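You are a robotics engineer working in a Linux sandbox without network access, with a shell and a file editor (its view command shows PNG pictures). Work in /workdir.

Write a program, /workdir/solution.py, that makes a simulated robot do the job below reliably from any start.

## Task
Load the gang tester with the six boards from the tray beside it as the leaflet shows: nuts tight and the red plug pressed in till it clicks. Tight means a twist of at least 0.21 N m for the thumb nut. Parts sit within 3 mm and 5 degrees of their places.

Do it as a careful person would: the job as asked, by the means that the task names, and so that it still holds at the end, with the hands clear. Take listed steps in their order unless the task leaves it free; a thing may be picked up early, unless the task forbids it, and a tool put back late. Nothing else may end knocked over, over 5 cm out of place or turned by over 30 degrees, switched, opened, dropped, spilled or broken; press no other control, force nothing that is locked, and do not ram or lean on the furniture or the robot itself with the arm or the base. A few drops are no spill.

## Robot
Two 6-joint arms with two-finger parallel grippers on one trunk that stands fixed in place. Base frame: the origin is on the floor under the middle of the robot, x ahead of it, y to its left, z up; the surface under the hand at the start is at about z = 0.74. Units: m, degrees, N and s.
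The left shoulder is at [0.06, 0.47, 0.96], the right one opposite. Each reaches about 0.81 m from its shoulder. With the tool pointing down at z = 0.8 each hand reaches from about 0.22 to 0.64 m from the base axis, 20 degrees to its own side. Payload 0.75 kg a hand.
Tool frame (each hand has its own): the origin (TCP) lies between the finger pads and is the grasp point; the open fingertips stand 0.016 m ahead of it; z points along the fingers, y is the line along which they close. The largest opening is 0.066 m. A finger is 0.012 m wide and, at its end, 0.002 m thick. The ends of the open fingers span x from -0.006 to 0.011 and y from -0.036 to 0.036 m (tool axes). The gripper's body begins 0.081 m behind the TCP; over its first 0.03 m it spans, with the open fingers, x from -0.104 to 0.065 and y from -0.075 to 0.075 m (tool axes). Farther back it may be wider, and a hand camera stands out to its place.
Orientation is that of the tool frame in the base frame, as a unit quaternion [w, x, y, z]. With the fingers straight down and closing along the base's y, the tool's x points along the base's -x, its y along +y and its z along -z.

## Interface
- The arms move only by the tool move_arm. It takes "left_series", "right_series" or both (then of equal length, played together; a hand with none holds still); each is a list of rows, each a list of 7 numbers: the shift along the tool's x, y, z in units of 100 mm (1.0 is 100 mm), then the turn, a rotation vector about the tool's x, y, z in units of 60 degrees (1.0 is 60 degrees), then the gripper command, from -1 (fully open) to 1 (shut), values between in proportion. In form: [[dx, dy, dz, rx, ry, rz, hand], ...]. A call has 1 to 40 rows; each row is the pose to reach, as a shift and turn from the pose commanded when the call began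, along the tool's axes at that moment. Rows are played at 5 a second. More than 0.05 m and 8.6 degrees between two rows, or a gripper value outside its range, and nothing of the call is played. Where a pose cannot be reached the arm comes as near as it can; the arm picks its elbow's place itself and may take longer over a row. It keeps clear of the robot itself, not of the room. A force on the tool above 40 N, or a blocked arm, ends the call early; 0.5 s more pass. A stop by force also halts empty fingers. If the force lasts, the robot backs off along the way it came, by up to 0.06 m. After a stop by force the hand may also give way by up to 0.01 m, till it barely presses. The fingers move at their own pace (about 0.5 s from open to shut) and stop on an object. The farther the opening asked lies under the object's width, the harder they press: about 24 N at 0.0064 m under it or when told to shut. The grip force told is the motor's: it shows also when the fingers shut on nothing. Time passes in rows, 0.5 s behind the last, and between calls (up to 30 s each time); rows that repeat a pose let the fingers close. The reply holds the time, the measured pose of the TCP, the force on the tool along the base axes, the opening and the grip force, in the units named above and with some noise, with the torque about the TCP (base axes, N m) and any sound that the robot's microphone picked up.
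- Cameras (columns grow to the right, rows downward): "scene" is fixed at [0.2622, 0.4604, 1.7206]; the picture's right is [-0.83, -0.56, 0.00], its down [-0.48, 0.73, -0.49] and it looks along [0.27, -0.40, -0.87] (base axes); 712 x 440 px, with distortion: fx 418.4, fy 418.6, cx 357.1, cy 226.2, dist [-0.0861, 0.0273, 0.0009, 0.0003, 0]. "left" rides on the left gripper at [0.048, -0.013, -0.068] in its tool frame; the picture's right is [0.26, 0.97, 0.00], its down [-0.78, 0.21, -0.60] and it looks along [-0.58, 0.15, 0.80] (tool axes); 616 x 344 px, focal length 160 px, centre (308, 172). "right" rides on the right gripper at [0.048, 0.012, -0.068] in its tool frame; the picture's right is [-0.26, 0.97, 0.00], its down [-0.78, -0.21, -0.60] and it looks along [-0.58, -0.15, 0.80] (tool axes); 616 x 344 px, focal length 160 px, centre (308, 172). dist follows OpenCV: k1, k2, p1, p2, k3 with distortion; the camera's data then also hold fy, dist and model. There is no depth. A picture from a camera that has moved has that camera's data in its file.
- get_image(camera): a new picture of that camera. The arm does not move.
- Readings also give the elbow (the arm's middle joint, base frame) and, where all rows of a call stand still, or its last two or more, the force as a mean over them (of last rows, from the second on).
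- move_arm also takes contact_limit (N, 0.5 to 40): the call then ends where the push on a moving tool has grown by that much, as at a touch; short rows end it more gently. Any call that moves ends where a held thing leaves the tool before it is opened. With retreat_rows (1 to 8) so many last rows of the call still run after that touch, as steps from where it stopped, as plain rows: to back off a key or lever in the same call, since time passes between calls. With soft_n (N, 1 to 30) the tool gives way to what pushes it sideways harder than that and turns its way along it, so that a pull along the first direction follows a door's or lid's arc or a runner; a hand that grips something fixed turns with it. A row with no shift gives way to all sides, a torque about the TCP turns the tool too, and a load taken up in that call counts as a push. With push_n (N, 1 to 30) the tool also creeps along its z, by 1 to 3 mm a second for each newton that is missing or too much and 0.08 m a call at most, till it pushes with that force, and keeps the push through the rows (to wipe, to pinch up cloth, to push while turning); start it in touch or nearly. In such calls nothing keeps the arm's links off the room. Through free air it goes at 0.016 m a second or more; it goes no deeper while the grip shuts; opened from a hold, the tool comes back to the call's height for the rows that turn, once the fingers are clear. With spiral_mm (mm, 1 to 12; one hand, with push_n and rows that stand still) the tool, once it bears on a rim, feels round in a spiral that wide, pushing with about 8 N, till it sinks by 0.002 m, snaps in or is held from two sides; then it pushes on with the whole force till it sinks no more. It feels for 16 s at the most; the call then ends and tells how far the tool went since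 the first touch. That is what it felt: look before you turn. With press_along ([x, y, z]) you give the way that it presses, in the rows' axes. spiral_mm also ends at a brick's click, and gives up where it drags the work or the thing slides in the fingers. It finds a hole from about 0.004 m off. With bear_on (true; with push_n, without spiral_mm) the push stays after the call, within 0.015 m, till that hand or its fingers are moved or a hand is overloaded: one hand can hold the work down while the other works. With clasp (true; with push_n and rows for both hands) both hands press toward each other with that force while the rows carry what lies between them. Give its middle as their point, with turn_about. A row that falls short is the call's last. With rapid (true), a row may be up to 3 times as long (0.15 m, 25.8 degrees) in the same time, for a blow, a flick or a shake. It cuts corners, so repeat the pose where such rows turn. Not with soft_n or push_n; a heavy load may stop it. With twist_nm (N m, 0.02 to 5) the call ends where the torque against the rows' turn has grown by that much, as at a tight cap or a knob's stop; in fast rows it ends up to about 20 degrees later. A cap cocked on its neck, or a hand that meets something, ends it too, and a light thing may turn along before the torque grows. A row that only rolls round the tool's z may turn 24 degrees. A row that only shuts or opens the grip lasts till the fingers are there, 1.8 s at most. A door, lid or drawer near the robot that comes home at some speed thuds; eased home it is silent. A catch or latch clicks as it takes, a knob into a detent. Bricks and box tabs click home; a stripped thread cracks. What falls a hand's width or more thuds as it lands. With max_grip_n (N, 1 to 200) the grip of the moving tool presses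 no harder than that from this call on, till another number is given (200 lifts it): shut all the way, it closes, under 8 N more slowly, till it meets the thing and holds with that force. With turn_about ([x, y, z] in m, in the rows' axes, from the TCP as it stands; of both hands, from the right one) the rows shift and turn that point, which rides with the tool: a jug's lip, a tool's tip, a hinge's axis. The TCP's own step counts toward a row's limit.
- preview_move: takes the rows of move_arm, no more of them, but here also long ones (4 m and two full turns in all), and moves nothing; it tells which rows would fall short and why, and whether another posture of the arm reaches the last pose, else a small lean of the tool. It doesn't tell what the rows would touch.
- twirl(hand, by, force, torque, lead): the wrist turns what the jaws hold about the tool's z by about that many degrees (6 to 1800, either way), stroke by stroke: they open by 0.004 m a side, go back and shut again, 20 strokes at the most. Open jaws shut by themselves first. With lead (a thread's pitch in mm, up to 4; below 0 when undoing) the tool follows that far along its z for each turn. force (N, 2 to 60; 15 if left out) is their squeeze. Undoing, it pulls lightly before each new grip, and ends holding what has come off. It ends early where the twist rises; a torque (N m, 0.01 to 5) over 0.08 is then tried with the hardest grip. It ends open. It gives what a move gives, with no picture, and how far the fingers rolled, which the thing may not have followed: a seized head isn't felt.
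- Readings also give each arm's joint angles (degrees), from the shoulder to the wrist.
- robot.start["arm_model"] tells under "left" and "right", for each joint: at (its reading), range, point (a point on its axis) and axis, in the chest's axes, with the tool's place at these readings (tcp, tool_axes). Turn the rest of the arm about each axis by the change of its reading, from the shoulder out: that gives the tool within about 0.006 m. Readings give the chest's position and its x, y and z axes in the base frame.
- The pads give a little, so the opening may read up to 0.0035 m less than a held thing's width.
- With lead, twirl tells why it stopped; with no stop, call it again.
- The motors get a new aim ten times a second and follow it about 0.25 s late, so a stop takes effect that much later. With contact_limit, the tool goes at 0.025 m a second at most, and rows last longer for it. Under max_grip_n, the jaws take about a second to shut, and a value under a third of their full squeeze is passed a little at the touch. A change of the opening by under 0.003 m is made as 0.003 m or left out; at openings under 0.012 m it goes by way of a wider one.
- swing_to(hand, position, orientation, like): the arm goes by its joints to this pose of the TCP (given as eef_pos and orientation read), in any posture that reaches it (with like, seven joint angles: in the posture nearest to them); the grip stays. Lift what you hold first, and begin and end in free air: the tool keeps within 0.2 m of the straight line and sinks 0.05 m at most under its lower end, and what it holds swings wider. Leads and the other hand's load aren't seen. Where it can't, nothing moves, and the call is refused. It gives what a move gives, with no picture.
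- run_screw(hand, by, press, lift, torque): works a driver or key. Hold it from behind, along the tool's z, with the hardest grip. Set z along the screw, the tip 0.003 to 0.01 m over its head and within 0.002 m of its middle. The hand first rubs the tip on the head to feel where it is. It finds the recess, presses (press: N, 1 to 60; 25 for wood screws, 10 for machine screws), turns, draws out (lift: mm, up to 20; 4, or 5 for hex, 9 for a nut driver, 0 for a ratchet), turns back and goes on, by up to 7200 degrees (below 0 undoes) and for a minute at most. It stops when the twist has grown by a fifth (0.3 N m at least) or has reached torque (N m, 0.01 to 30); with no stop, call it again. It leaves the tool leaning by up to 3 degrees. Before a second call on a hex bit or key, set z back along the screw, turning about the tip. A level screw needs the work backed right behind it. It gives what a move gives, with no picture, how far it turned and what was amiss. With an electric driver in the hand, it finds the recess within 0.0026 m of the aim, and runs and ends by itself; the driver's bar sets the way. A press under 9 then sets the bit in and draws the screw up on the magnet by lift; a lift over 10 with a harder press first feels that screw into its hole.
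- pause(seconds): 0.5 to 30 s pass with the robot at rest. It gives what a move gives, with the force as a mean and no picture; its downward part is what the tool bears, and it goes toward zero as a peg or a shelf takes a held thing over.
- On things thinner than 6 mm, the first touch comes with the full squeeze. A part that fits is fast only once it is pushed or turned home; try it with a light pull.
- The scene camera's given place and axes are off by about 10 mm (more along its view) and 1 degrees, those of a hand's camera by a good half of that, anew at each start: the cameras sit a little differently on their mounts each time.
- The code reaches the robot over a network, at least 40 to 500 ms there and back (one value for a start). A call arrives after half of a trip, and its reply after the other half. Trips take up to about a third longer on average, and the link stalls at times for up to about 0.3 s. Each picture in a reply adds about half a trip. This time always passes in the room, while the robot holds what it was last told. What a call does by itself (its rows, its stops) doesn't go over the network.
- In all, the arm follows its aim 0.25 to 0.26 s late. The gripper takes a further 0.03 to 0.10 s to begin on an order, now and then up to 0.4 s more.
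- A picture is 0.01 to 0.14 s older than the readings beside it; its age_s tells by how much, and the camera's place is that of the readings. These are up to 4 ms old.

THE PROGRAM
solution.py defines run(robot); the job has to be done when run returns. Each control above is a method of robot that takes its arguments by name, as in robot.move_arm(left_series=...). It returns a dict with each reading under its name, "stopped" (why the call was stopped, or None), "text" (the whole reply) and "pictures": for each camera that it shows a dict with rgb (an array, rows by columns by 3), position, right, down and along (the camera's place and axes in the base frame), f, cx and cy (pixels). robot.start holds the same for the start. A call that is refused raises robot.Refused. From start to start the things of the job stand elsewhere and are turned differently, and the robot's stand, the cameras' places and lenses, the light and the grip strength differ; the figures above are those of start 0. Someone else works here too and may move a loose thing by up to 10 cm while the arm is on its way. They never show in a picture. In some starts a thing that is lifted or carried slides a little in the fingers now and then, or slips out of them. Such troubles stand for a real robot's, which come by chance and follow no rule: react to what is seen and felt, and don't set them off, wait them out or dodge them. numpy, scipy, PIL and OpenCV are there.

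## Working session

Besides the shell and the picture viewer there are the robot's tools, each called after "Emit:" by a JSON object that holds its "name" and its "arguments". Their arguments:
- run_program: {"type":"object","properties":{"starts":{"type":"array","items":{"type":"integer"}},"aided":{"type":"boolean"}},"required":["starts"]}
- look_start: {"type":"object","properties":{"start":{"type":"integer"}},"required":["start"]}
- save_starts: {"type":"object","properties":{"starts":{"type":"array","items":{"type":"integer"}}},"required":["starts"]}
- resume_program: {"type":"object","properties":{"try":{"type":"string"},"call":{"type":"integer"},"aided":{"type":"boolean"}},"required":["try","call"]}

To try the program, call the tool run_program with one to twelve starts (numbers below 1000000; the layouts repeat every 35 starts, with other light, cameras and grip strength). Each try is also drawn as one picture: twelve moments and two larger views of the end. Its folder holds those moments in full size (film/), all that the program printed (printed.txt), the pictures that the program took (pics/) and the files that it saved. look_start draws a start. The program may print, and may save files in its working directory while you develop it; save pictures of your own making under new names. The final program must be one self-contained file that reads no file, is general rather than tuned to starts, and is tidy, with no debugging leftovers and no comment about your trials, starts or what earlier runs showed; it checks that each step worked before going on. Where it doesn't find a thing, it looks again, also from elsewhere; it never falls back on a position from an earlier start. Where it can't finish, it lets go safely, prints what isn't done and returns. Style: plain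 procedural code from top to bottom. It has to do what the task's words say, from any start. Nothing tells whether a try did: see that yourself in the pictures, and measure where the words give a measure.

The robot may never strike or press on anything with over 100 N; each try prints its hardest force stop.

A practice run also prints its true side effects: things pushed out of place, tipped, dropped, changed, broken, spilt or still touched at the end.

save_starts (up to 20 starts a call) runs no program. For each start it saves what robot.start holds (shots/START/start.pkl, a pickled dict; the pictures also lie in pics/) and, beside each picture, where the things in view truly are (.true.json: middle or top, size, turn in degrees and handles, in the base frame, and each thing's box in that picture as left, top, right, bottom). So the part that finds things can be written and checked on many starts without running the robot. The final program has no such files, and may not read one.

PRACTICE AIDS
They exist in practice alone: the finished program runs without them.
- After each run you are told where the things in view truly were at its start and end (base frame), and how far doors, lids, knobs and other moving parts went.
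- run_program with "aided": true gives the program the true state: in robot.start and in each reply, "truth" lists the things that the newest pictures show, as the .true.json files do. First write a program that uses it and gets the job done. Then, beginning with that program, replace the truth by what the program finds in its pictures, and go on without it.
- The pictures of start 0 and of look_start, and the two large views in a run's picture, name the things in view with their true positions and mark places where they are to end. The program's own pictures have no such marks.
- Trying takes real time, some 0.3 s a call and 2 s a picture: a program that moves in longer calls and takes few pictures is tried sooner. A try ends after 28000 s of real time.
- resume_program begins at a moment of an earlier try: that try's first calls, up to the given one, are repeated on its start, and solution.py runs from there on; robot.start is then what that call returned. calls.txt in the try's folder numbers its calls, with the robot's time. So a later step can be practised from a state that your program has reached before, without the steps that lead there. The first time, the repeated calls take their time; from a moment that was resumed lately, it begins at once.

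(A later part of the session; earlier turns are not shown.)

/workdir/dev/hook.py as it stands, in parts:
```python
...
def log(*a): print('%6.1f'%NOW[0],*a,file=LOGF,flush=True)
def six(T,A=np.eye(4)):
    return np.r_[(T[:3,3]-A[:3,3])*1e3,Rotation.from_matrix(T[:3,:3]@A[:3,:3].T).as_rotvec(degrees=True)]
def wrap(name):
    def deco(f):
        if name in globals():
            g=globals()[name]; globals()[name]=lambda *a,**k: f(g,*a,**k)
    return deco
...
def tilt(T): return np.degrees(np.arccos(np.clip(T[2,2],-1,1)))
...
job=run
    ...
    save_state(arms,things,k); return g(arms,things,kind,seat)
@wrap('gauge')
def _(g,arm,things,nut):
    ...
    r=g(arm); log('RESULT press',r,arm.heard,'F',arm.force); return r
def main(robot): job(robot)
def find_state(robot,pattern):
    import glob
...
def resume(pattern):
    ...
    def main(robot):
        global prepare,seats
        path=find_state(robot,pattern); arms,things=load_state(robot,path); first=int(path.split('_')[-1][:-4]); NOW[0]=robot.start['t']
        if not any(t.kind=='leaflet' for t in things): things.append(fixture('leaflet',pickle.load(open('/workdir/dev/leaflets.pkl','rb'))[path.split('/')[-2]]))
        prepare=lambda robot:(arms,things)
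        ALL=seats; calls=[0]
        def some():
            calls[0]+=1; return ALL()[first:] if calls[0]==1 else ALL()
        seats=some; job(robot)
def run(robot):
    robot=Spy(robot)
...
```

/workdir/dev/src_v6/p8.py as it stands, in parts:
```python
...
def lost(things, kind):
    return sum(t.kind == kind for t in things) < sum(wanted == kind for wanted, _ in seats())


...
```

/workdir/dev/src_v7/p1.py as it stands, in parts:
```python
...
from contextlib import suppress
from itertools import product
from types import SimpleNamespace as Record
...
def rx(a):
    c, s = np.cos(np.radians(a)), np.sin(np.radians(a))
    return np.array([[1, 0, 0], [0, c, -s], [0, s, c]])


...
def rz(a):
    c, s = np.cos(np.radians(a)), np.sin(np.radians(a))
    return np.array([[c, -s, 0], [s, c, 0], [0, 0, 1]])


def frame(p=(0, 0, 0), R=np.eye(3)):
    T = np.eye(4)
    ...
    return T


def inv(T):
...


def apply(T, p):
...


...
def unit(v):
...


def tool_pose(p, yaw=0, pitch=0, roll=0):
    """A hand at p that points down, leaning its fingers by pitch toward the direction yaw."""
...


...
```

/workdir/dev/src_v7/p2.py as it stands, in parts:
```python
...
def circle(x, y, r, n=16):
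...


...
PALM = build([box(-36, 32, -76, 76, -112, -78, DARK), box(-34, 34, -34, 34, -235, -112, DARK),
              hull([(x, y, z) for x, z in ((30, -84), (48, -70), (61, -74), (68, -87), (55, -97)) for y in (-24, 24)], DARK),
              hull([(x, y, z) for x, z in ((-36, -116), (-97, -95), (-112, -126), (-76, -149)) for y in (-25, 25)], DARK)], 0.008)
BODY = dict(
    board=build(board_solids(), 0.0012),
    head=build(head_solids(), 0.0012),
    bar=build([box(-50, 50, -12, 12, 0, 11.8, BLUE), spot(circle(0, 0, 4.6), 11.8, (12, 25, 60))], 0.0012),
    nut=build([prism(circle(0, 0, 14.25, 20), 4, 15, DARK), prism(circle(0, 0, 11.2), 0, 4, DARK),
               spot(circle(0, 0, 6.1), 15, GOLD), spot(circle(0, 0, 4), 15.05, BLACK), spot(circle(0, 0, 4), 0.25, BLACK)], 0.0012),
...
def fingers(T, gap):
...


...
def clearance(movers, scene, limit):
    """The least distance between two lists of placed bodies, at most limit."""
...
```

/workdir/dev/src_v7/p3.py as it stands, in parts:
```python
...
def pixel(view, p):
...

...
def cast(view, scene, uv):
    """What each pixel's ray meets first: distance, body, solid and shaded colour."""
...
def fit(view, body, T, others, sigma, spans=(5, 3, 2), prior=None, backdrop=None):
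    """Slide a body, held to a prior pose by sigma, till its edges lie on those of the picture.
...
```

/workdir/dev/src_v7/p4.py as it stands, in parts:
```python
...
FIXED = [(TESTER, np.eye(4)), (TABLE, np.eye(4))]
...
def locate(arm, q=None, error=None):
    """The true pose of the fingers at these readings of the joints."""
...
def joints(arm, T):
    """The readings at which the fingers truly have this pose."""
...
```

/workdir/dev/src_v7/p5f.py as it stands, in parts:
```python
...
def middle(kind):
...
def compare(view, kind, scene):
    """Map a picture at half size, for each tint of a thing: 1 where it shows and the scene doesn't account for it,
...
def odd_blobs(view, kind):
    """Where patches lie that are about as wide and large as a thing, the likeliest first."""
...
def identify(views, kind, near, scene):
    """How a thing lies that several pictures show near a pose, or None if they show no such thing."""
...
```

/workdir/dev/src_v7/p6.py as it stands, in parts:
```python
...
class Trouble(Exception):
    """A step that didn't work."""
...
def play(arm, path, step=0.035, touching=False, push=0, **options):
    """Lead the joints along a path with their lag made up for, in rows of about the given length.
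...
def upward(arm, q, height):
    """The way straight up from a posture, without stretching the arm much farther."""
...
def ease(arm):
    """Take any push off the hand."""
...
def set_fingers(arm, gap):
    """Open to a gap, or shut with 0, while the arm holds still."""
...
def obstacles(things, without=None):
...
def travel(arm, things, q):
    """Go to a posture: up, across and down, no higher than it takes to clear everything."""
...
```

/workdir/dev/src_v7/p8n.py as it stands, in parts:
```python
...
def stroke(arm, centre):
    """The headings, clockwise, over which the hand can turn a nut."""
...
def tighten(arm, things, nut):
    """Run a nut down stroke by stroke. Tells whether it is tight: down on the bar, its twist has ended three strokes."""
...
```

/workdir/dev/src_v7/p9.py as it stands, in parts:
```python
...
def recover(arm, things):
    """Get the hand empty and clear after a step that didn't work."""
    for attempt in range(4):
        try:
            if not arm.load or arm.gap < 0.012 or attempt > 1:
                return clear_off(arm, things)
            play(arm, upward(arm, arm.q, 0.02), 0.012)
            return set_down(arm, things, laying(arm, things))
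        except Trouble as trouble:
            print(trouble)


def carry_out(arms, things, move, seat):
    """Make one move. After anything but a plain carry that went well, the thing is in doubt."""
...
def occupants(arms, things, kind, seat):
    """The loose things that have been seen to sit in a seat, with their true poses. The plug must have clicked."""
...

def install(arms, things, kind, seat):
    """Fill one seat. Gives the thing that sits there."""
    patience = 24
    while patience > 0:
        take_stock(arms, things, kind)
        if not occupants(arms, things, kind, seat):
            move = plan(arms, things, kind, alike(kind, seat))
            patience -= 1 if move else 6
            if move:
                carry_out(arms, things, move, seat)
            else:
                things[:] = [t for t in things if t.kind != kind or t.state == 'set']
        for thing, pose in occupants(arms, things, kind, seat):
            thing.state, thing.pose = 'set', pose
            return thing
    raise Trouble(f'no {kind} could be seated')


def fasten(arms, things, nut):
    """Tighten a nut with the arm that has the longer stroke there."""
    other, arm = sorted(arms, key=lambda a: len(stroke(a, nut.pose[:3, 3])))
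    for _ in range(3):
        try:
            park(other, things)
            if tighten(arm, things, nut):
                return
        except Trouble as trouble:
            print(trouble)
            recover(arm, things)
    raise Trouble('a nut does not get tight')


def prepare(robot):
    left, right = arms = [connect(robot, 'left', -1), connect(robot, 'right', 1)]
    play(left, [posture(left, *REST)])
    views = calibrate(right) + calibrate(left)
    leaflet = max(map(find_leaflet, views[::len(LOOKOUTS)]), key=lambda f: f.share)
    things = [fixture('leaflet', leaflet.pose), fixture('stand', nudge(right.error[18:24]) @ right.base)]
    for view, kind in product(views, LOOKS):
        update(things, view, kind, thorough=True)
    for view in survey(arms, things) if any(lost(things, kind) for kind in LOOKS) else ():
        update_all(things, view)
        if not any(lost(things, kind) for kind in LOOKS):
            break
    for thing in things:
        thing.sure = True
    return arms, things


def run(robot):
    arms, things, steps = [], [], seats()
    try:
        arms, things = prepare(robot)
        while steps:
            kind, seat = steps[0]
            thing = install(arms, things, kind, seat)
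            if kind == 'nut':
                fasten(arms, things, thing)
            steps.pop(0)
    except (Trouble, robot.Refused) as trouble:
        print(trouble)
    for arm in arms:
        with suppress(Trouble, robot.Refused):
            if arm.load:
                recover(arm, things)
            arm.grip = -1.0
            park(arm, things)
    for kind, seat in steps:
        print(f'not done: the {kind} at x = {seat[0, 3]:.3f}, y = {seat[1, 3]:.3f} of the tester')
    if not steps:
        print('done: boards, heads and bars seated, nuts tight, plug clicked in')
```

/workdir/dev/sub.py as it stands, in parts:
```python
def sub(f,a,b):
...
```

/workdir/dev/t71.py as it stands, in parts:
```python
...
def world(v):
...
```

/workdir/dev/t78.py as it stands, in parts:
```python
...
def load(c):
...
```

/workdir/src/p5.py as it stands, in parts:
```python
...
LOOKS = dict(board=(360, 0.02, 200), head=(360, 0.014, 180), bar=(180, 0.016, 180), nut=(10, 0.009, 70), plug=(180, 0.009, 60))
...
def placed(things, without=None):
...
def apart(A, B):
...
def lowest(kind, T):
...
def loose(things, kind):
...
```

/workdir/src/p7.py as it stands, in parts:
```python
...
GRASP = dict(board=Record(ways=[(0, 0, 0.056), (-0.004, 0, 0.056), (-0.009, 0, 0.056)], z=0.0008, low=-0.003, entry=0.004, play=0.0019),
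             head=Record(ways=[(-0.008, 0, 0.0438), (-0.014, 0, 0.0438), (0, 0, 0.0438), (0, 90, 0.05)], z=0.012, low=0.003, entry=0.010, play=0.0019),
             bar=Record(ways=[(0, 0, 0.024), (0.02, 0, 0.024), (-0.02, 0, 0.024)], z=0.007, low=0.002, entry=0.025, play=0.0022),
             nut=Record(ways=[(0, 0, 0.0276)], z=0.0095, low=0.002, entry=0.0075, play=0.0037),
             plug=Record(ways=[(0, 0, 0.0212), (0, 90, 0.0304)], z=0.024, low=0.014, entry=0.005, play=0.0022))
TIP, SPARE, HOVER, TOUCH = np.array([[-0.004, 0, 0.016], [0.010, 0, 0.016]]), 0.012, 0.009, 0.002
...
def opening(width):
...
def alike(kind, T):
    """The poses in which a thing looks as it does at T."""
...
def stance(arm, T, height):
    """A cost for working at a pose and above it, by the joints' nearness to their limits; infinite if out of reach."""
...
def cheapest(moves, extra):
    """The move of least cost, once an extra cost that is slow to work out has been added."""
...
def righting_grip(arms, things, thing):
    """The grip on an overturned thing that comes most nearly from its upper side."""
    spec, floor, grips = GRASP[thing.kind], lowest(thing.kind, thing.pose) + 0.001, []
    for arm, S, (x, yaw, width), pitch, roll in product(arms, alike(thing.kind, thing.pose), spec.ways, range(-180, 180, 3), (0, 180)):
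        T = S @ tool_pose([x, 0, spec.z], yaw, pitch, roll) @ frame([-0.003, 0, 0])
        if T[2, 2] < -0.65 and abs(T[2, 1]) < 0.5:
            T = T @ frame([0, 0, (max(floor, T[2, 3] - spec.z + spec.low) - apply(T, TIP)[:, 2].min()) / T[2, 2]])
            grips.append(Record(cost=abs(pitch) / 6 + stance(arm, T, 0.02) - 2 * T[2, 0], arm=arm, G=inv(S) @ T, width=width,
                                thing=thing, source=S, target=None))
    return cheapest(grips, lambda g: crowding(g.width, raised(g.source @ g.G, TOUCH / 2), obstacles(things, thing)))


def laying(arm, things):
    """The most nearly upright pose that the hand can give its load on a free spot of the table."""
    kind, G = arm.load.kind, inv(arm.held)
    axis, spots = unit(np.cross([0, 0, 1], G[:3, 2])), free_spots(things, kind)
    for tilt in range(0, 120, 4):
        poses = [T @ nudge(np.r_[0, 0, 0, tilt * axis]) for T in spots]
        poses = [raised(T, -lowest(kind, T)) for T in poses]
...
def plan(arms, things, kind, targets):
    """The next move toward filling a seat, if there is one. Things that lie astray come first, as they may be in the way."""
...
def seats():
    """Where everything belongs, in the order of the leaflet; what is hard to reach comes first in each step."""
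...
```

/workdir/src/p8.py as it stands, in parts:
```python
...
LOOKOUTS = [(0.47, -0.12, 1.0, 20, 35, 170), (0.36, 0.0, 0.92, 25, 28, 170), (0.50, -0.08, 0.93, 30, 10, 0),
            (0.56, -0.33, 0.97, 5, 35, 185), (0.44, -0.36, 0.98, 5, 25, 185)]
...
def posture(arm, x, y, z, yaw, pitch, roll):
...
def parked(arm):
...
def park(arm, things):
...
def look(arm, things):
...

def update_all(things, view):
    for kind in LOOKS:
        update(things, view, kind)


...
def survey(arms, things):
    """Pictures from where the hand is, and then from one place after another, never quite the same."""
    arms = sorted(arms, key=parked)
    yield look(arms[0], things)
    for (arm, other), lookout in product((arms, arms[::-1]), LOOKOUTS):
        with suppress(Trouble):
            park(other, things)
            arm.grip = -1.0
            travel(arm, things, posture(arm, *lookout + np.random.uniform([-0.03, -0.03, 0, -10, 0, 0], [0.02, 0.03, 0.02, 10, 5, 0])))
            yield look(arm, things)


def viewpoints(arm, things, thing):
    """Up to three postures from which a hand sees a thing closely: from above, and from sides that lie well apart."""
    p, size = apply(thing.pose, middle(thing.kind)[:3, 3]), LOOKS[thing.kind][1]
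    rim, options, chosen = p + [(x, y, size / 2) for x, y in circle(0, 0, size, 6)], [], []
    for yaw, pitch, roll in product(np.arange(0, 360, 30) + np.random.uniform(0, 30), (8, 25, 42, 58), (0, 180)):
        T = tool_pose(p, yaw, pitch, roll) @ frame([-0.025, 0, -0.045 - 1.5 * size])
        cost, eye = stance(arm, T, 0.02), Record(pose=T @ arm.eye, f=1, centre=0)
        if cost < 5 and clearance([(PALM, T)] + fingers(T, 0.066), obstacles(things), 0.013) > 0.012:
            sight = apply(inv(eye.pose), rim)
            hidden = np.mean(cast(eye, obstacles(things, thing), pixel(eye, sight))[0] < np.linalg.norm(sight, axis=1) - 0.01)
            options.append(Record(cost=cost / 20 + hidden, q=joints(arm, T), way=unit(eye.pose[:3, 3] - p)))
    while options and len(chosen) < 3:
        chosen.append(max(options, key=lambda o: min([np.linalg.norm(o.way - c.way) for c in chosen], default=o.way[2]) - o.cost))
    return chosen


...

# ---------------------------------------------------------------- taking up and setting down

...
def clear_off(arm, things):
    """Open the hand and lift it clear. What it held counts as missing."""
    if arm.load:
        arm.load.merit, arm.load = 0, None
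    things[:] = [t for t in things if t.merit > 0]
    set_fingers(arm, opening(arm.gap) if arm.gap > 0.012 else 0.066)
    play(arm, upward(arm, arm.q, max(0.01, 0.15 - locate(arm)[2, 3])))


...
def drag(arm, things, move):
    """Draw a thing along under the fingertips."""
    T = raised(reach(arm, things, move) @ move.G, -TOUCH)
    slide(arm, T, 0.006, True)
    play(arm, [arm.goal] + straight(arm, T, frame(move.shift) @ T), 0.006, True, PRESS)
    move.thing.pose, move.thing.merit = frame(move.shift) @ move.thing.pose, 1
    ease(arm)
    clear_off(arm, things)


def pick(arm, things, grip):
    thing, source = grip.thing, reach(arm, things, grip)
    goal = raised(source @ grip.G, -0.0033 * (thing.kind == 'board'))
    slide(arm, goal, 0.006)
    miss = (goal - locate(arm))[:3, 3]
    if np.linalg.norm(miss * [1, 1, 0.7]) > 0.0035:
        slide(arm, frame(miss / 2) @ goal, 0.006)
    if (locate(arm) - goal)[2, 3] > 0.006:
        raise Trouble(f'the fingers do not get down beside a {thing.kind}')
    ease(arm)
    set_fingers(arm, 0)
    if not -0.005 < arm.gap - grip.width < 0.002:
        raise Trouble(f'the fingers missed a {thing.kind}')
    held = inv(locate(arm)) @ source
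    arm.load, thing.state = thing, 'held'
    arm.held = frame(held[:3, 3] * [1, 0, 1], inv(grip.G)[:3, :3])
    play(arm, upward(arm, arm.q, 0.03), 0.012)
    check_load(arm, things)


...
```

```bash
cd /workdir; cat dev/sub.py; cat > dev/e1.py <<'E'
from sub import sub
# viewpoints pooled over both arms, backed off till clear
s=open('/workdir/src/p8.py').read()
a,b=s.index('def viewpoints'),s.index('# ---------------------------------------------------------------- taking up')
s=s[:a]+'''def viewpoints(arms, things, thing):
    """Up to three places from which a hand sees a thing closely: from above, and from sides that lie well apart."""
    p, size = apply(thing.pose, middle(thing.kind)[:3, 3]), LOOKS[thing.kind][1]
    rim, options, chosen = p + [(x, y, size / 2) for x, y in circle(0, 0, size, 6)], [], []
    yaws = np.arange(0, 360, 30) + np.random.uniform(0, 30)
    for arm, yaw, pitch, roll in product(arms, yaws, (8, 25, 42, 58), (0, 180)):
        for back in (0, 0.025, 0.05):
            T = tool_pose(p, yaw, pitch, roll) @ frame([-0.025, 0, -0.045 - 1.5 * size - back])
            cost, eye = stance(arm, T, 0.02), Record(pose=T @ arm.eye, f=1, centre=0)
            if cost < 5 and clearance([(PALM, T)] + fingers(T, 0.066), obstacles(things), 0.013) > 0.012:
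                sight = apply(inv(eye.pose), rim)
                hidden = cast(eye, obstacles(things, thing), pixel(eye, sight))[0] < np.linalg.norm(sight, axis=1) - 0.01
                options.append(Record(cost=cost / 20 + hidden.mean() + 2 * back + parked(arm) / 4,
                                      arm=arm, q=joints(arm, T), way=unit(eye.pose[:3, 3] - p)))
                break
    while options and len(chosen) < 3:
        best = max(options, key=lambda o: min([np.linalg.norm(o.way - c.way) for c in chosen], default=o.way[2]) - o.cost)
        chosen, options = chosen + [best], [o for o in options if np.linalg.norm(o.way - best.way) > 0.3]
    return sorted(chosen, key=lambda o: (parked(o.arm), o.arm.name))


def look_from(arms, arm, things, q):
    park(arms[arm is arms[0]], things)
    arm.grip = -1.0
    travel(arm, things, q)
    return look(arm, things)


def examine(arms, things, thing):
    """Look at a thing from close by to learn how it lies, and forget it if it is not there."""
    views = []
    for place in viewpoints(arms, things, thing):
        with suppress(Trouble):
            views.append(look_from(arms, place.arm, things, place.q))
    pose = identify(views, thing.kind, thing.pose, obstacles(things, thing)) if views else None
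    thing.pose, thing.state, thing.sure = pose, 'fallen', True
    things[:] = [t for t in things if t.pose is not None]


def accounted_for(things, kind):
    return not lost(things, kind) and all(thing.sure for thing in loose(things, kind))


def take_stock(arms, things, kind):
    """Look about and examine what shows, till no thing of a kind is missing or in doubt."""
    tried = []
    for view in survey(arms, things):
        update_all(things, view)
        for thing in [t for t in loose(things, kind) if not t.sure]:
            examine(arms, things, thing)
        if lost(things, kind):
            compare(view, kind, obstacles(things) + view.hand)
            for p in [p for p in odd_blobs(view, kind) if all(np.linalg.norm(p - q) > 0.025 for q in tried)][:2]:
                if lost(things, kind):
                    tried.append(p)
                    things.append(Record(kind=kind, state='fallen', merit=1, view=None, pose=frame(p) @ inv(middle(kind))))
                    examine(arms, things, things[-1])
        if not lost(things, kind):
            return


def check_seats(arms, things):
    """Look at the tester from above. An uppermost thing that no longer shows in its seat is loose again."""
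    done = [t for t in things if t.state == 'set']
    tops = [t for t in done if t.kind in ('board', 'head', 'bar')
            and not any(apart(t.pose, o.pose) < 0.04 and o.pose[2, 3] > t.pose[2, 3] for o in done)]
    if tops:
        arm = min(arms, key=parked)
        view = look_from(arms, arm, things, posture(arm, *LOOKOUTS[0]))
        for thing in tops:
            scene = FIXED + view.hand + placed(things, thing)
            found = fit(view, BODY[thing.kind], thing.pose, scene, [0.001] * 3 + [1] * 3, (3, 2))
            if view.placed and found.count > 100 and found.share < 0.45:
                thing.state, thing.sure = 'loose', False
    return all(thing.state == 'set' for thing in tops)


'''+s[b:]
open('/workdir/src/p8.py','w').write(s)
sub('p8','''    for (arm, other), lookout in product((arms, arms[::-1]), LOOKOUTS):
        with suppress(Trouble):
            park(other, things)
            arm.grip = -1.0
            travel(arm, things, posture(arm, *lookout + np.random.uniform([-0.03, -0.03, 0, -10, 0, 0], [0.02, 0.03, 0.02, 10, 5, 0])))
            yield look(arm, things)
''','''    for arm, lookout in product(arms, LOOKOUTS):
        change = np.random.uniform([-0.03, -0.03, 0, -10, 0, 0], [0.02, 0.03, 0.02, 10, 5, 0])
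        with suppress(Trouble):
            yield look_from(arms, arm, things, posture(arm, *lookout + change))
''')
sub('p8','''def look_from(arms, arm, things, q):
    park(arms[arm is arms[0]], things)
    arm.grip = -1.0
    travel(arm, things, q)
    return look(arm, things)


''','')
sub('p8','''def update_all(''','''def look_from(arms, arm, things, q):
    park(arms[arm is arms[0]], things)
    arm.grip = -1.0
    travel(arm, things, q)
    return look(arm, things)


def update_all(''')
sub('p8','''    set_fingers(arm, opening(arm.gap) if arm.gap > 0.012 else 0.066)
    play(arm, upward(arm, arm.q, max(0.01, 0.15 - locate(arm)[2, 3])))
''','''    if arm.grip == 1:
        set_fingers(arm, opening(arm.gap))
    play(arm, upward(arm, arm.q, max(0.01, 0.15 - locate(arm)[2, 3])))
    set_fingers(arm, 0.066)
''')
sub('p8','''    ease(arm)
    clear_off(arm, things)


def pick''','''    ease(arm)
    play(arm, upward(arm, arm.q, 0.02), 0.012)
    clear_off(arm, things)


def pick''')
sub('p8','''    held = inv(locate(arm)) @ source
    arm.load, thing.state = thing, 'held'
    arm.held = frame(held[:3, 3] * [1, 0, 1], inv(grip.G)[:3, :3])
''','''    arm.load, arm.held, thing.state = thing, inv(grip.G), 'held'
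    arm.held[[0, 2], 3] = (inv(locate(arm)) @ source)[[0, 2], 3]
''')
sub('p9','arm.gap < 0.012','arm.gap < 0.006')
sub('p7','''    """The grip on an overturned thing that comes most nearly from its upper side."""
    spec, floor, grips = GRASP[thing.kind], lowest(thing.kind, thing.pose) + 0.001, []
    for arm, S, (x, yaw, width), pitch, roll in product(arms, alike(thing.kind, thing.pose), spec.ways, range(-180, 180, 3), (0, 180)):
        T = S @ tool_pose([x, 0, spec.z], yaw, pitch, roll) @ frame([-0.003, 0, 0])
        if T[2, 2] < -0.65 and abs(T[2, 1]) < 0.5:
            T = T @ frame([0, 0, (max(floor, T[2, 3] - spec.z + spec.low) - apply(T, TIP)[:, 2].min()) / T[2, 2]])
            grips.append(Record(cost=abs(pitch) / 6 + stance(arm, T, 0.02) - 2 * T[2, 0], arm=arm, G=inv(S) @ T, width=width,
                                thing=thing, source=S, target=None))
    return cheapest(''','''    """The grip on an overturned thing that comes most nearly from its upper side.

    A bar or a nut that stands on edge can also be pinched by its faces.
    """
    kind, options = thing.kind, []
    spec, floor = GRASP[kind], lowest(kind, thing.pose) + 0.001
    for S, (x, yaw, width), pitch, roll in product(alike(kind, thing.pose), spec.ways, range(-180, 180, 3), (0, 180)):
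        T = S @ tool_pose([x, 0, spec.z], yaw, pitch, roll) @ frame([-0.003, 0, 0])
        depth = (max(floor, T[2, 3] - spec.z + spec.low) - apply(T, TIP)[:, 2].min()) / min(T[2, 2], -0.1)
        options.append((abs(pitch) / 6, S, T @ frame([0, 0, depth]), width))
    for turn, roll in product(range(0, 360, 5), (0, 180)) if kind in ('bar', 'nut') else ():
        T = thing.pose @ middle(kind) @ frame(R=rz(turn) @ rx(90) @ rz(roll)) @ frame([-0.0045, 0, -0.015])
        options.append((20 + 5 * T[2, 2], thing.pose, T, BODY[kind].bounds[1][2]))
    grips = [Record(cost=cost + stance(arm, T, 0.02) - 2 * T[2, 0], arm=arm, G=inv(S) @ T, width=width,
                    thing=thing, source=S, target=None)
             for arm, (cost, S, T, width) in product(arms, options) if T[2, 2] < -0.65 and abs(T[2, 1]) < 0.5]
    return cheapest(''')
s=open('/workdir/src/p9.py').read()
a,b=s.index('def install'),s.index('def prepare')
s=s[:a]+'''def fasten(arms, things, nut):
    """Tighten a nut with the arm that has the longer stroke there."""
    other, arm = sorted(arms, key=lambda a: len(stroke(a, nut.pose[:3, 3])))
    for _ in range(3):
        try:
            park(other, things)
            if tighten(arm, things, nut):
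                return
        except Trouble as trouble:
            print(trouble)
            recover(arm, things)
    raise Trouble('a nut does not get tight')


def install(arms, things, kind, seat):
    """Work on a seat till it is filled, or till an earlier one turns out to have been upset."""
    patience = 24
    while patience > 0:
        if not accounted_for(things, kind):
            take_stock(arms, things, kind)
            if not check_seats(arms, things):
                return
        if not occupants(arms, things, kind, seat):
            move = plan(arms, things, kind, alike(kind, seat))
            patience -= 1 if move else 6
            if move:
                carry_out(arms, things, move, seat)
            else:
                things[:] = [t for t in things if t.kind != kind or t.state == 'set']
        for thing, pose in occupants(arms, things, kind, seat):
            thing.pose = pose
            if kind == 'nut':
                fasten(arms, things, thing)
            thing.state = 'set'
            return
    raise Trouble(f'no {kind} could be seated')


def vacant(things):
    return [(kind, seat) for kind, seat in seats()
            if not any(t.kind == kind and t.state == 'set' and apart(t.pose, seat) < 0.005 for t in things)]


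'''+s[b:]
a=s.index('def run')
s=s[:a]+'''def run(robot):
    arms, things = [], []
    try:
        arms, things = prepare(robot)
        for _ in range(2 * len(seats())):
            kind, seat = vacant(things)[0]
            install(arms, things, kind, seat)
            if not vacant(things):
                break
            if vacant(things)[0][0] != kind:
                check_seats(arms, things)
    except (Trouble, robot.Refused) as trouble:
        print(trouble)
    for arm in arms:
        with suppress(Trouble, robot.Refused):
            if arm.load:
                recover(arm, things)
            arm.grip = -1.0
            park(arm, things)
    for kind, seat in vacant(things):
        print(f'not done: the {kind} at x = {seat[0, 3]:.3f}, y = {seat[1, 3]:.3f} of the tester')
    if not vacant(things):
        print('done: boards, heads and bars seated, nuts tight, plug clicked in')
'''
open('/workdir/src/p9.py','w').write(s)
E
cp -r src dev/src_v8a; cd dev; python e1.py; cd ..; ./mk.sh; grep -n "def calibrate" -B12 src/p8.py | head -30
```

```text
def sub(f,a,b):
    f='/workdir/src/%s.py'%f if f[0]=='p' and len(f)<4 else f
    s=open(f).read(); assert s.count(a)==1,(f,a,s.count(a)); open(f,'w').write(s.replace(a,b))
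41-def look_from(arms, arm, things, q):
42-    park(arms[arm is arms[0]], things)
43-    arm.grip = -1.0
44-    travel(arm, things, q)
45-    return look(arm, things)
46-
47-
48-def update_all(things, view):
49-    for kind in LOOKS:
50-        update(things, view, kind)
51-
52-
53:def calibrate(arm):
```

```bash
cd /workdir/dev; cat > e2.py <<'E'
from sub import sub
sub('p8','''    if tops:
        arm = min(arms, key=parked)
        view = look_from(arms, arm, things, posture(arm, *LOOKOUTS[0]))
        for thing in tops:
            scene = FIXED + view.hand + placed(things, thing)
            found = fit(view, BODY[thing.kind], thing.pose, scene, [0.001] * 3 + [1] * 3, (3, 2))
            if view.placed and found.count > 100 and found.share < 0.45:
                thing.state, thing.sure = 'loose', False
''','''    for view, thing in product(islice(survey(arms, things), 2 if tops else 0), tops):
        if view.placed and unit(view.pose[:3, 3] - thing.pose[:3, 3])[2] > 0.65:
            scene = FIXED + view.hand + placed(things, thing)
            found = fit(view, BODY[thing.kind], thing.pose, scene, [0.001] * 3 + [1] * 3, (3, 2))
            if found.count > 120 and found.share < 0.45:
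                thing.state, thing.sure = 'loose', False
''')
sub('p1','from itertools import product','from itertools import islice, product')
sub('/workdir/dev/hook.py','''        ALL=seats; calls=[0]
        def some():
            calls[0]+=1; return ALL()[first:] if calls[0]==1 else ALL()
        seats=some; job(robot)
''','''        job(robot)
''')
sub('/workdir/dev/hook.py','''@wrap('gauge')''','''@wrap('check_seats')
def _(g,arms,things):
    r=g(arms,things); log('RESULT check_seats',r,[(t.kind,six(t.pose)[:3].round().tolist()) for t in things if t.state=='loose' and not t.sure]); return r
@wrap('gauge')''')
E
python e2.py; cat > t110.py <<'E'
from t86 import *
def desc(o):
    if o is None or o.cost==np.inf: return None
    if o.width<0: return 'DRAG %s c%.1f by %s'%(o.arm.name[0],o.cost,(o.shift*1e3).round())
    if o.target is None: return 'RIGHT %s c%.1f hand %.0f w%.0f'%(o.arm.name[0],o.cost,180-tilt(o.source@o.G),o.width*1e3)
    return 'ROUTE %s c%.1f'%(o.arm.name[0],o.cost)
for a in sys.argv[1:]:
    if '_' in a: run=a; continue
    k=int(a); A,_,_=pickle.load(open(f'/workdir/runs/{run}/state_12.pkl','rb')); arms=[Record(**a) for a in A]
    a,b,kind,near,P=pickle.load(open(f'/workdir/runs/{run}/exam_{k}.pkl','rb')); v=lv(run,b); th=[t for t in world(v) if not np.allclose(t.pose,near)]
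    t=Record(kind=kind,state='fallen',pose=near if P is None else P,merit=1,sure=True,view=None); th.append(t); t0=time.time()
    vp=viewpoints(arms,th,t); print(run,k,kind,(t.pose[:3,3]*1e3).round(),'views',[(c.arm.name[0],c.way.round(1).tolist(),round(c.cost,2)) for c in vp],'%.0fs'%(time.time()-t0))
    if P is None: continue
    t0=time.time(); g=righting_grip(arms,th,t); print('   tilt %.0f'%tilt(P),desc(g),'%.0fs'%(time.time()-t0))
    if g.cost<np.inf:
        arm=g.arm; arm.load,arm.held,arm.gap,t.state=t,inv(g.G),g.width,'held'
        try: L=laying(arm,th); print('   laying',(L[:3,3]*1e3).round(),'tilt %.0f hand %.0f'%(tilt(L),180-tilt(L@g.G)))
        except Trouble as e: print('  ',e)
E
timeout 550 python t110.py 035_start24 200 212 035_start20 138 156 174 180 035_start22 162 198 214 223 035_start37 206 222
```

```text
035_start24 200 bar [-223.  -40.   12.] views [('r', [0.0, -0.1, 1.0], np.float64(0.0)), ('r', [-0.0, -0.9, 0.4], np.float64(0.0)), ('l', [-0.2, 0.9, 0.4], np.float64(0.25))] 0s
   tilt 90 RIGHT l c14.6 hand 21 w12 0s
   laying [-250.  -50.   18.] tilt 40 hand 50
035_start24 212 bar [-216.  -56.   12.] views [('r', [0.0, -0.0, 1.0], np.float64(0.0)), ('r', [0.2, -0.9, 0.4], np.float64(0.0)), ('l', [0.1, 0.9, 0.4], np.float64(0.25))] 0s
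   tilt 89 RIGHT r c14.6 hand 21 w12 0s
   laying [-250.  -50.   17.] tilt 36 hand 54
035_start20 138 bar [ 15. -48.  62.] views [('r', [-0.0, -0.3, 0.9], np.float64(0.0)), ('r', [-0.8, 0.4, 0.4], np.float64(0.05)), ('r', [-0.7, -0.4, 0.7], np.float64(0.0))] 0s
   tilt 90 None 0s
035_start20 156 bar [-24. -48.  60.] views [('r', [-0.0, -0.1, 1.0], np.float64(0.0)), ('r', [-0.9, -0.1, 0.4], np.float64(0.0)), ('r', [-0.5, 0.3, 0.8], np.float64(0.04))] 0s
   tilt 88 None 0s
035_start20 174 bar [-62. -36.  59.] views [('r', [0.1, -0.0, 1.0], np.float64(0.0)), ('r', [-0.9, 0.2, 0.4], np.float64(0.0)), ('r', [-0.5, -0.6, 0.7], np.float64(0.0))] 0s
   tilt 90 None 0s
035_start20 180 bar [-157.  -47.   38.] views [('r', [0.0, -0.1, 1.0], np.float64(0.0)), ('r', [-0.6, 0.7, 0.4], np.float64(0.0)), ('r', [-0.3, -0.9, 0.4], np.float64(0.0))] 0s
   tilt 90 RIGHT r c14.6 hand 21 w12 0s
   laying [-210.  -50.   25.] tilt 32 hand 58
035_start22 162 bar [-64.  17.  75.] views [('r', [-0.2, -0.1, 1.0], np.float64(0.0)), ('r', [-0.1, -0.9, 0.4], np.float64(0.0)), ('l', [-0.1, 0.9, 0.3], np.float64(0.25))] 0s
   tilt 91 None 0s
035_start22 198 nut [ 65. -74.  71.] views [('r', [-0.0, -0.3, 1.0], np.float64(0.05)), ('r', [-0.1, -0.9, 0.4], np.float64(0.15)), ('l', [-0.5, 0.8, 0.4], np.float64(0.47))] 0s
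   tilt 89 None 1s
035_start22 214 nut [103. -73.  76.] views [('r', [-0.2, -0.5, 0.8], np.float64(0.05)), ('r', [-0.9, 0.2, 0.3], np.float64(0.0)), ('r', [-0.6, -0.7, 0.3], np.float64(0.0))] 0s
   tilt 179 RIGHT r c25.5 hand 44 w28 1s
   laying [-210.   30.   14.] tilt 84 hand 51
035_start22 223 nut [-212.   33.   16.] views [('r', [0.1, 0.1, 1.0], np.float64(0.0)), ('r', [0.2, -0.9, 0.4], np.float64(0.05)), ('r', [-0.8, -0.2, 0.6], np.float64(0.0))] 0s
   tilt 90 RIGHT l c8.5 hand 49 w28 0s
   laying [-210.  110.    0.] tilt 0 hand 42
035_start37 206 nut [ 54. -48.  59.] views [('r', [-0.2, -0.2, 1.0], np.float64(0.05)), ('r', [-0.9, 0.3, 0.4], np.float64(0.1)), ('r', [-0.6, -0.5, 0.6], np.float64(0.0))] 0s
   tilt 90 None 0s
035_start37 222 nut [ 54. -30.  57.] views [('r', [-0.2, -0.2, 1.0], np.float64(0.05)), ('r', [-0.9, -0.2, 0.4], np.float64(0.1)), ('r', [-0.3, -0.7, 0.6], np.float64(0.0))] 0s
```

```bash
cd /workdir; sed -i 's|2 \* back + parked(arm) / 4,|2 * back + parked(arm) / 2,|' src/p8.py; awk 'length>120{print FILENAME":"FNR": "length": "$0}' src/p*.py | cut -c1-220; ./mk.sh; python - <<'E'
import ast,re,collections
s=open('/workdir/solution.py').read(); t=ast.parse(s)
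names=collections.Counter(n.id for n in ast.walk(t) if isinstance(n,ast.Name) and isinstance(n.ctx,ast.Load))
top=[]
for n in t.body:
    if isinstance(n,(ast.FunctionDef,ast.ClassDef)): top.append(n.name)
    elif isinstance(n,ast.Assign): top+=[x.id for tg in n.targets for x in ast.walk(tg) if isinstance(x,ast.Name)]
print('unused',[n for n in top if not names[n]])
for f in ast.walk(t):
    if isinstance(f,ast.FunctionDef):
        st={n.id for n in ast.walk(f) if isinstance(n,ast.Name) and isinstance(n.ctx,ast.Store)}|{a.arg for a in f.args.args}
        ld={n.id for n in ast.walk(f) if isinstance(n,ast.Name) and isinstance(n.ctx,ast.Load)}
        if st-ld-{'_'}: print(f.name,st-ld-{'_'})
        sh=st&set(top)
        if sh: print('shadows',f.name,sh)
E
```

```text
src/p1.py:104: 121:     """How far the upper arm, the forearm and the hand stick out, and the hand's pull on the wrist's first two joints."""
src/p2.py:54: 121:                 samples += [(s, edges, *(a + (b - a) * (m + 0.5) / count), *(b - a), *n[i], *n[j]) for m in range(count)]
src/p2.py:77: 124:         solids += moved([prism(circle(0, 0, 3.6, 8), 46, 78, PANEL, False), prism(circle(0, 0, 4.1, 12), 78, 102.5, STEEL)],
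src/p2.py:89: 125:     return [prism(wide, -0.3, 1.6, GREEN), prism(wide, -0.35, -0.2, MOSS, False), box(-39.7, 9, -26.9, 26.9, -3, -0.3, DARK),
src/p2.py:90: 128:             prism(narrow, -0.3, 1.6, GREEN), prism(narrow, -0.35, -0.2, MOSS, False), box(13, 39.7, -8.7, 26.9, -3, -0.3, DARK),
src/p2.py:91: 136:             prism(rounded(26.9, 8.5, 12.2, 17.5, 10.6), 1.6, 6.3, DARK), spot(rounded(26.9, 8.5, 8.1, 13.4, 7.6), 6.3, (170, 190, 160)),
src/p2.py:99: 134:         solids.append(hull([(x, s * y, z) for x in (-7.7, 23.6) for y, z in ((12.7, 18), (16.5, 18), (14.2, 23), (16.5, 23))], BROWN))
src/p2.py:112: 123:         solids += [box(x0, x1, y0, y1, 30, 39, FOAM, False) for y0, y1 in ((-125, -105), (-43, -31), (31, 43), (105, 125))]
src/p2.py:122: 135:             hull(cut(13, -10, 12.5) + cut(-9, -10, 12.5) + cut(19, -37, 25) + cut(-19, -37, 25) + cut(-20, -70, 29) + cut(20, -70, 29),
src/p2.py:130: 125:               hull([(x, y, z) for x, z in ((30, -84), (48, -70), (61, -74), (68, -87), (55, -97)) for y in (-24, 24)], DARK),
src/p2.py:131: 130:               hull([(x, y, z) for x, z in ((-36, -116), (-97, -95), (-112, -126), (-76, -149)) for y in (-25, 25)], DARK)], 0.008)
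src/p2.py:137: 132:                spot(circle(0, 0, 6.1), 15, GOLD), spot(circle(0, 0, 4), 15.05, BLACK), spot(circle(0, 0, 4), 0.25, BLACK)], 0.0012),
src/p2.py:139: 125:                       for x, y in rounded(0, 0, 13.5 + r, 8.4 + r, r)], RED), box(-13.6, 13.6, -9, 9, 0, 13.5, RED)], 0.001),
src/p2.py:160: 127:     i, s = np.nonzero((p * p).sum(1)[:, None] - 2 * p @ body.centre.T + (body.centre ** 2).sum(1) < (body.radius + limit) ** 2)
src/p3.py:77: 123:             & (np.linalg.norm(step, axis=1) > 30) & ((step * (colour[1] - colour[0])).sum(1) > 0.3 * (step * step).sum(1)))
src/p3.py:111: 123:             pull = np.c_[edges.normal, -(edges.normal * p[:, :2]).sum(1) / p[:, 2]] * view.f / p[:, 2:] @ to_camera[:3, :3]
src/p4.py:15: 122:     return error[:6] + error[6:12] * [0, upper + fore, fore, twist, tilt, 0] + error[12:18] * (q - [35, 40, 60, 0, 60, 0])
src/p4.py:39: 122:     return Record(rgb=rgb * arm.balance, f=picture['f'], centre=np.array([picture['cx'], picture['cy']]) - 0.5, slopes={},
src/p4.py:77: 129:     H = np.transpose([between(np.eye(4), T @ inv(locate(arm, view.q, arm.error + d))) for d in 1e-4 * np.eye(len(ERROR))]) / 1e-4
src/p4.py:85: 122:     found = max((fit(view, TESTER, S, others, [0.02] * 3 + [4] * 3, (5, 3, 2, 2)) for S in starts), key=lambda f: f.share)
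src/p5.py:6: 127: LOOKS = dict(board=(360, 0.02, 200), head=(360, 0.014, 180), bar=(180, 0.016, 180), nut=(10, 0.009, 70), plug=(180, 0.009, 60))
src/p5.py:44: 136:     return dict(board=(g > 1.1 * b) & (g > 1.04 * r) & (g > 110) & (r > 0.75 * g), head=(r > 1.08 * g) & (g > 0.55 * r) & (g > 1.1 * b),
src/p5.py:45: 183:                 bar=(b > 1.3 * g) & (b > 2 * r), nut=(g < 105) & (r > 0.75 * g) & (r < 1.03 * g) & (b > 0.88 * g) & (b < 1.2 * g), plug=(r > 1.25 * g) & (r - g > 3.5 * (g - b)))[kind]
src/p5.py:66: 140:     moves = [frame([x * step, y * step, 0], rz(a)) for x, y, a in product(range(-along, along + 1), range(-across, across + 1), (-5, 0, 5))]
src/p5.py:88: 142:     return max((fit(view, BODY[thing.kind], T, scene, leeway(T)) for T in starts), key=lambda f: f.share * min(f.count, LOOKS[thing.kind][2]))
src/p5.py:115: 127:             fits.append(recognise(view, kind, frame(p), rest + placed(t for t in known if apart(t.pose, frame(p)) > 2 * size)))
src/p5.py:119: 122:         near = [t for t in loose(things, kind) if beyond(BODY[kind], apply(inv(t.pose), [found.pose[:3, 3]])) < 0.6 * size
src/p5.py:141: 128:                  + search(view, BODY['tray'], P, FIXED + view.hand, [P], 2.5)[0] + 0.2 * any(apart(P, B) < 0.01 for B in before)
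src/p5.py:150: 137:     poses = [frame([x, y, 0], rz(a)) for x, y, a in product(np.arange(0.12, 0.3, 0.005), np.arange(-0.2, 0.2, 0.008), range(-14, 15, 2))]
src/p5.py:151: 126:     return fit(view, body, poses[search(view, body, T, scene, poses, 2.5).argmax()], scene, [0.01, 0.01, 0.0002, 0.1, 0.1, 3])
src/p5.py:155: 123:     """Whether a thing is not stored as it should be: upright, a board in a pocket of the tray, the others on the table."""
src/p5f.py:11: 136:     """Points spread evenly over a thing, about its middle, with their outward normals, their areas and which of its tints they have."""
src/p5f.py:13: 132:     grid = np.stack(np.meshgrid(*(np.arange(a - step / 2 + 1e-4, b + step, step) for a, b in zip(*body.bounds))), -1).reshape(-1, 3)
src/p5f.py:18: 132:             outside = (np.einsum('sfk,nk->nsf', body.planes[..., :3], p + 1e-5 * plane[:3]) + body.planes[..., 3]).max(2).min(1) > 0
src/p5f.py:22: 142:     return Record(point=parts[:, :3] - np.mean(body.bounds, 0).astype(np.float32), normal=parts[:, 3:6], tint=parts[:, 6] > 0, area=step ** 2)
src/p5f.py:50: 139:     odd = cv2.medianBlur(cv2.drawContours(odd, cv2.findContours(odd, cv2.RETR_EXTERNAL, cv2.CHAIN_APPROX_SIMPLE)[0], -1, 1, cv2.FILLED), 3)
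src/p5f.py:57: 129:         blobs.append((merit, apply(view.pose, far * rays(view, [2 * np.average(np.argwhere(patch), 0, width[patch])[::-1]])[0])))
src/p5f.py:77: 121:     """A map of the scene's heights round a point, in steps of 2 mm, once with their edges pared off and once widened."""
src/p5f.py:79: 131:     height = np.maximum(8 - cast(above, scene, np.indices((100, 100)).T.reshape(-1, 2))[0], 0).reshape(100, 100).astype(np.float32)
src/p5f.py:80: 136:     return Record(corner=above.pose[:2, 3], height=np.dstack([cv2.erode(height, np.ones((3, 3))), cv2.dilate(height, np.ones((3, 3)))]))
src/p5f.py:84: 139:     """Bring poses of a thing's middle to a height at which it rests on the ground. Gives how far each is from having support all round."""
src/p5f.py:89: 144:     reach = (p[..., :2] - poses[:, None, :2, 3]) @ np.transpose(circle(0, 0, 1, 6)) - 6 * np.maximum(lift[:, None] - sunk[..., 1], 0)[..., None]
src/p5f.py:94: 131:     """The best pose of a thing's middle that ever smaller random steps find from groups of poses. Lying flat and firmly counts."""
src/p5f.py:105: 156:         poses[..., :3, :3] = Rotation.from_rotvec(13 * steps[..., 3:].reshape(-1, 3), degrees=True).as_matrix().reshape(keep, 30, 3, 3) @ poses[..., :3, :3]
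src/p5f.py:114: 129:         soft = cv2.GaussianBlur(np.maximum(view.odd.max(2), 0), (0, 0), size * view.f / 2 / np.linalg.norm(p - view.pose[:3, 3]))
src/p5f.py:119: 144:         tries = [[frame(np.random.normal(centre, size / 4), nudge(np.r_[0, 0, 0, np.random.normal(0, lean, 2), 0])[:3, :3] @ rz(yaw + k) @ face)
src/p5f.py:134: 149:     return T @ nudge(np.average([between(T, f.pose) for f in fits], 0, weights)), np.average([f.share for f in fits], 0, [f.count + 1 for f in fits])
src/p6.py:15: 122:     """How far the joints trail their command: by gravity, by friction against the way they last moved, by a push down."""
src/p6.py:17: 133:     sag = [0, 0.891 * upper + 0.963 * fore + 0.118 * hand - 0.3, 0.159 + 0.254 * fore + 0.046 * hand, 0.374 * twist, 0.206 * tilt, 0]
src/p6.py:66: 122:         arm.sense = np.where(np.abs(q - arm.goal) > [0.03, 0.06, 0.1, 0.15, 0.15, 0.15], np.sign(q - arm.goal), arm.sense)
src/p6.py:133: 126:         for p in np.linspace(rise[-1], fall[0], int(np.abs((rise[-1] - fall[0]) * [1, 1, 1, 0.3, 0.3, 0.2]).max() / 1.2) + 3):
src/p7.py:7: 136: GRASP = dict(board=Record(ways=[(0, 0, 0.056), (-0.004, 0, 0.056), (-0.009, 0, 0.056)], z=0.0008, low=-0.003, entry=0.004, play=0.0019),
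src/p7.py:8: 151:              head=Record(ways=[(-0.008, 0, 0.0438), (-0.014, 0, 0.0438), (0, 0, 0.0438), (0, 90, 0.05)], z=0.012, low=0.003, entry=0.010, play=0.0019),
src/p7.py:9: 129:              bar=Record(ways=[(0, 0, 0.024), (0.02, 0, 0.024), (-0.02, 0, 0.024)], z=0.007, low=0.002, entry=0.025, play=0.0022),
src/p7.py:16: 124:     """The hand's pose in a thing's frame, its fingers passing through the grip's place down to the lowest level allowed."""
src/p7.py:62: 125:     for arm, (rank, (x, yaw, width)), pitch, roll in product(arms, enumerate(GRASP[kind].ways), range(-57, 58, 3), (0, 180)):
src/p7.py:79: 138:     spots = [frame([x, y, ON_TABLE[kind]], rz(yaw)) for x, y in product((-0.21, -0.25), (0.03, 0.11, -0.05)) for yaw in range(0, 360, 30)]
src/p7.py:84: 125:     """The next carry for one of some things: straight to the seat, or else to a spot from which a better grip can be had."""
src/p7.py:142: 124:     """The shift that gets a thing farthest from the others without taking it through any of them, or else any small one."""
src/p7.py:165: 123:                             G=inv(thing.pose) @ T, width=-SPARE, thing=thing, source=thing.pose, target=None, shift=shift))
src/p7.py:171: 125:     """The next move toward filling a seat, if there is one. Things that lie astray come first, as they may be in the way."""
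src/p7.py:179: 122:         if move.cost == np.inf and len(choice) == 1 and not (kind == 'board' and abs(thing.pose[2, 3] - IN_TRAY) < 0.005):
src/p8.py:54: 126:     """Look the table over, and learn from that where the camera sits on the hand and how the arm errs. Gives the pictures."""
src/p8.py:90: 121:                 hidden = cast(eye, obstacles(things, thing), pixel(eye, sight))[0] < np.linalg.norm(sight, axis=1) - 0.01
src/p8.py:95: 122:         best = max(options, key=lambda o: min([np.linalg.norm(o.way - c.way) for c in chosen], default=o.way[2]) - o.cost)
src/p8.py:127: 123:                     things.append(Record(kind=kind, state='fallen', merit=1, view=None, pose=frame(p) @ inv(middle(kind))))
src/p8.py:153: 124:     """Fit the load to a picture: as it was held, unless its having slid fits clearly better, the more so in a flat view."""
src/p8.py:155: 137:     slips = [T @ frame([0.002 * x, 0, 0.002 * z], ry(5 * a)) @ arm.held for x, z, a in product(range(-6, 7), range(-6, 7), range(-3, 4))]
src/p8.py:266: 124:         play(arm, down + [within_reach(arm, T) for T in goals[1:]], 0.004, True, [0] * len(down) + [PRESS] * len(goals[1:]))
src/p8.py:300: 122:     """Fit a thing where it was let go. Where the picture agrees as well with its standing over the target, that holds."""
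src/p8n.py:49: 137:     found = max((fit(view, BODY['nut'], raised(nut.pose, h), scene, [0.0005, 0.0005, 0.004, 0.1, 0.1, 0.1]) for h in (-0.003, 0, 0.003)),
src/p8n.py:56: 121:     """Run a nut down stroke by stroke. Tells whether it is tight: down on the bar, its twist has ended three strokes."""
unused ['run']
shadows cast {'middle'}
shadows cover {'facing'}
shadows lower {'reach'}
```

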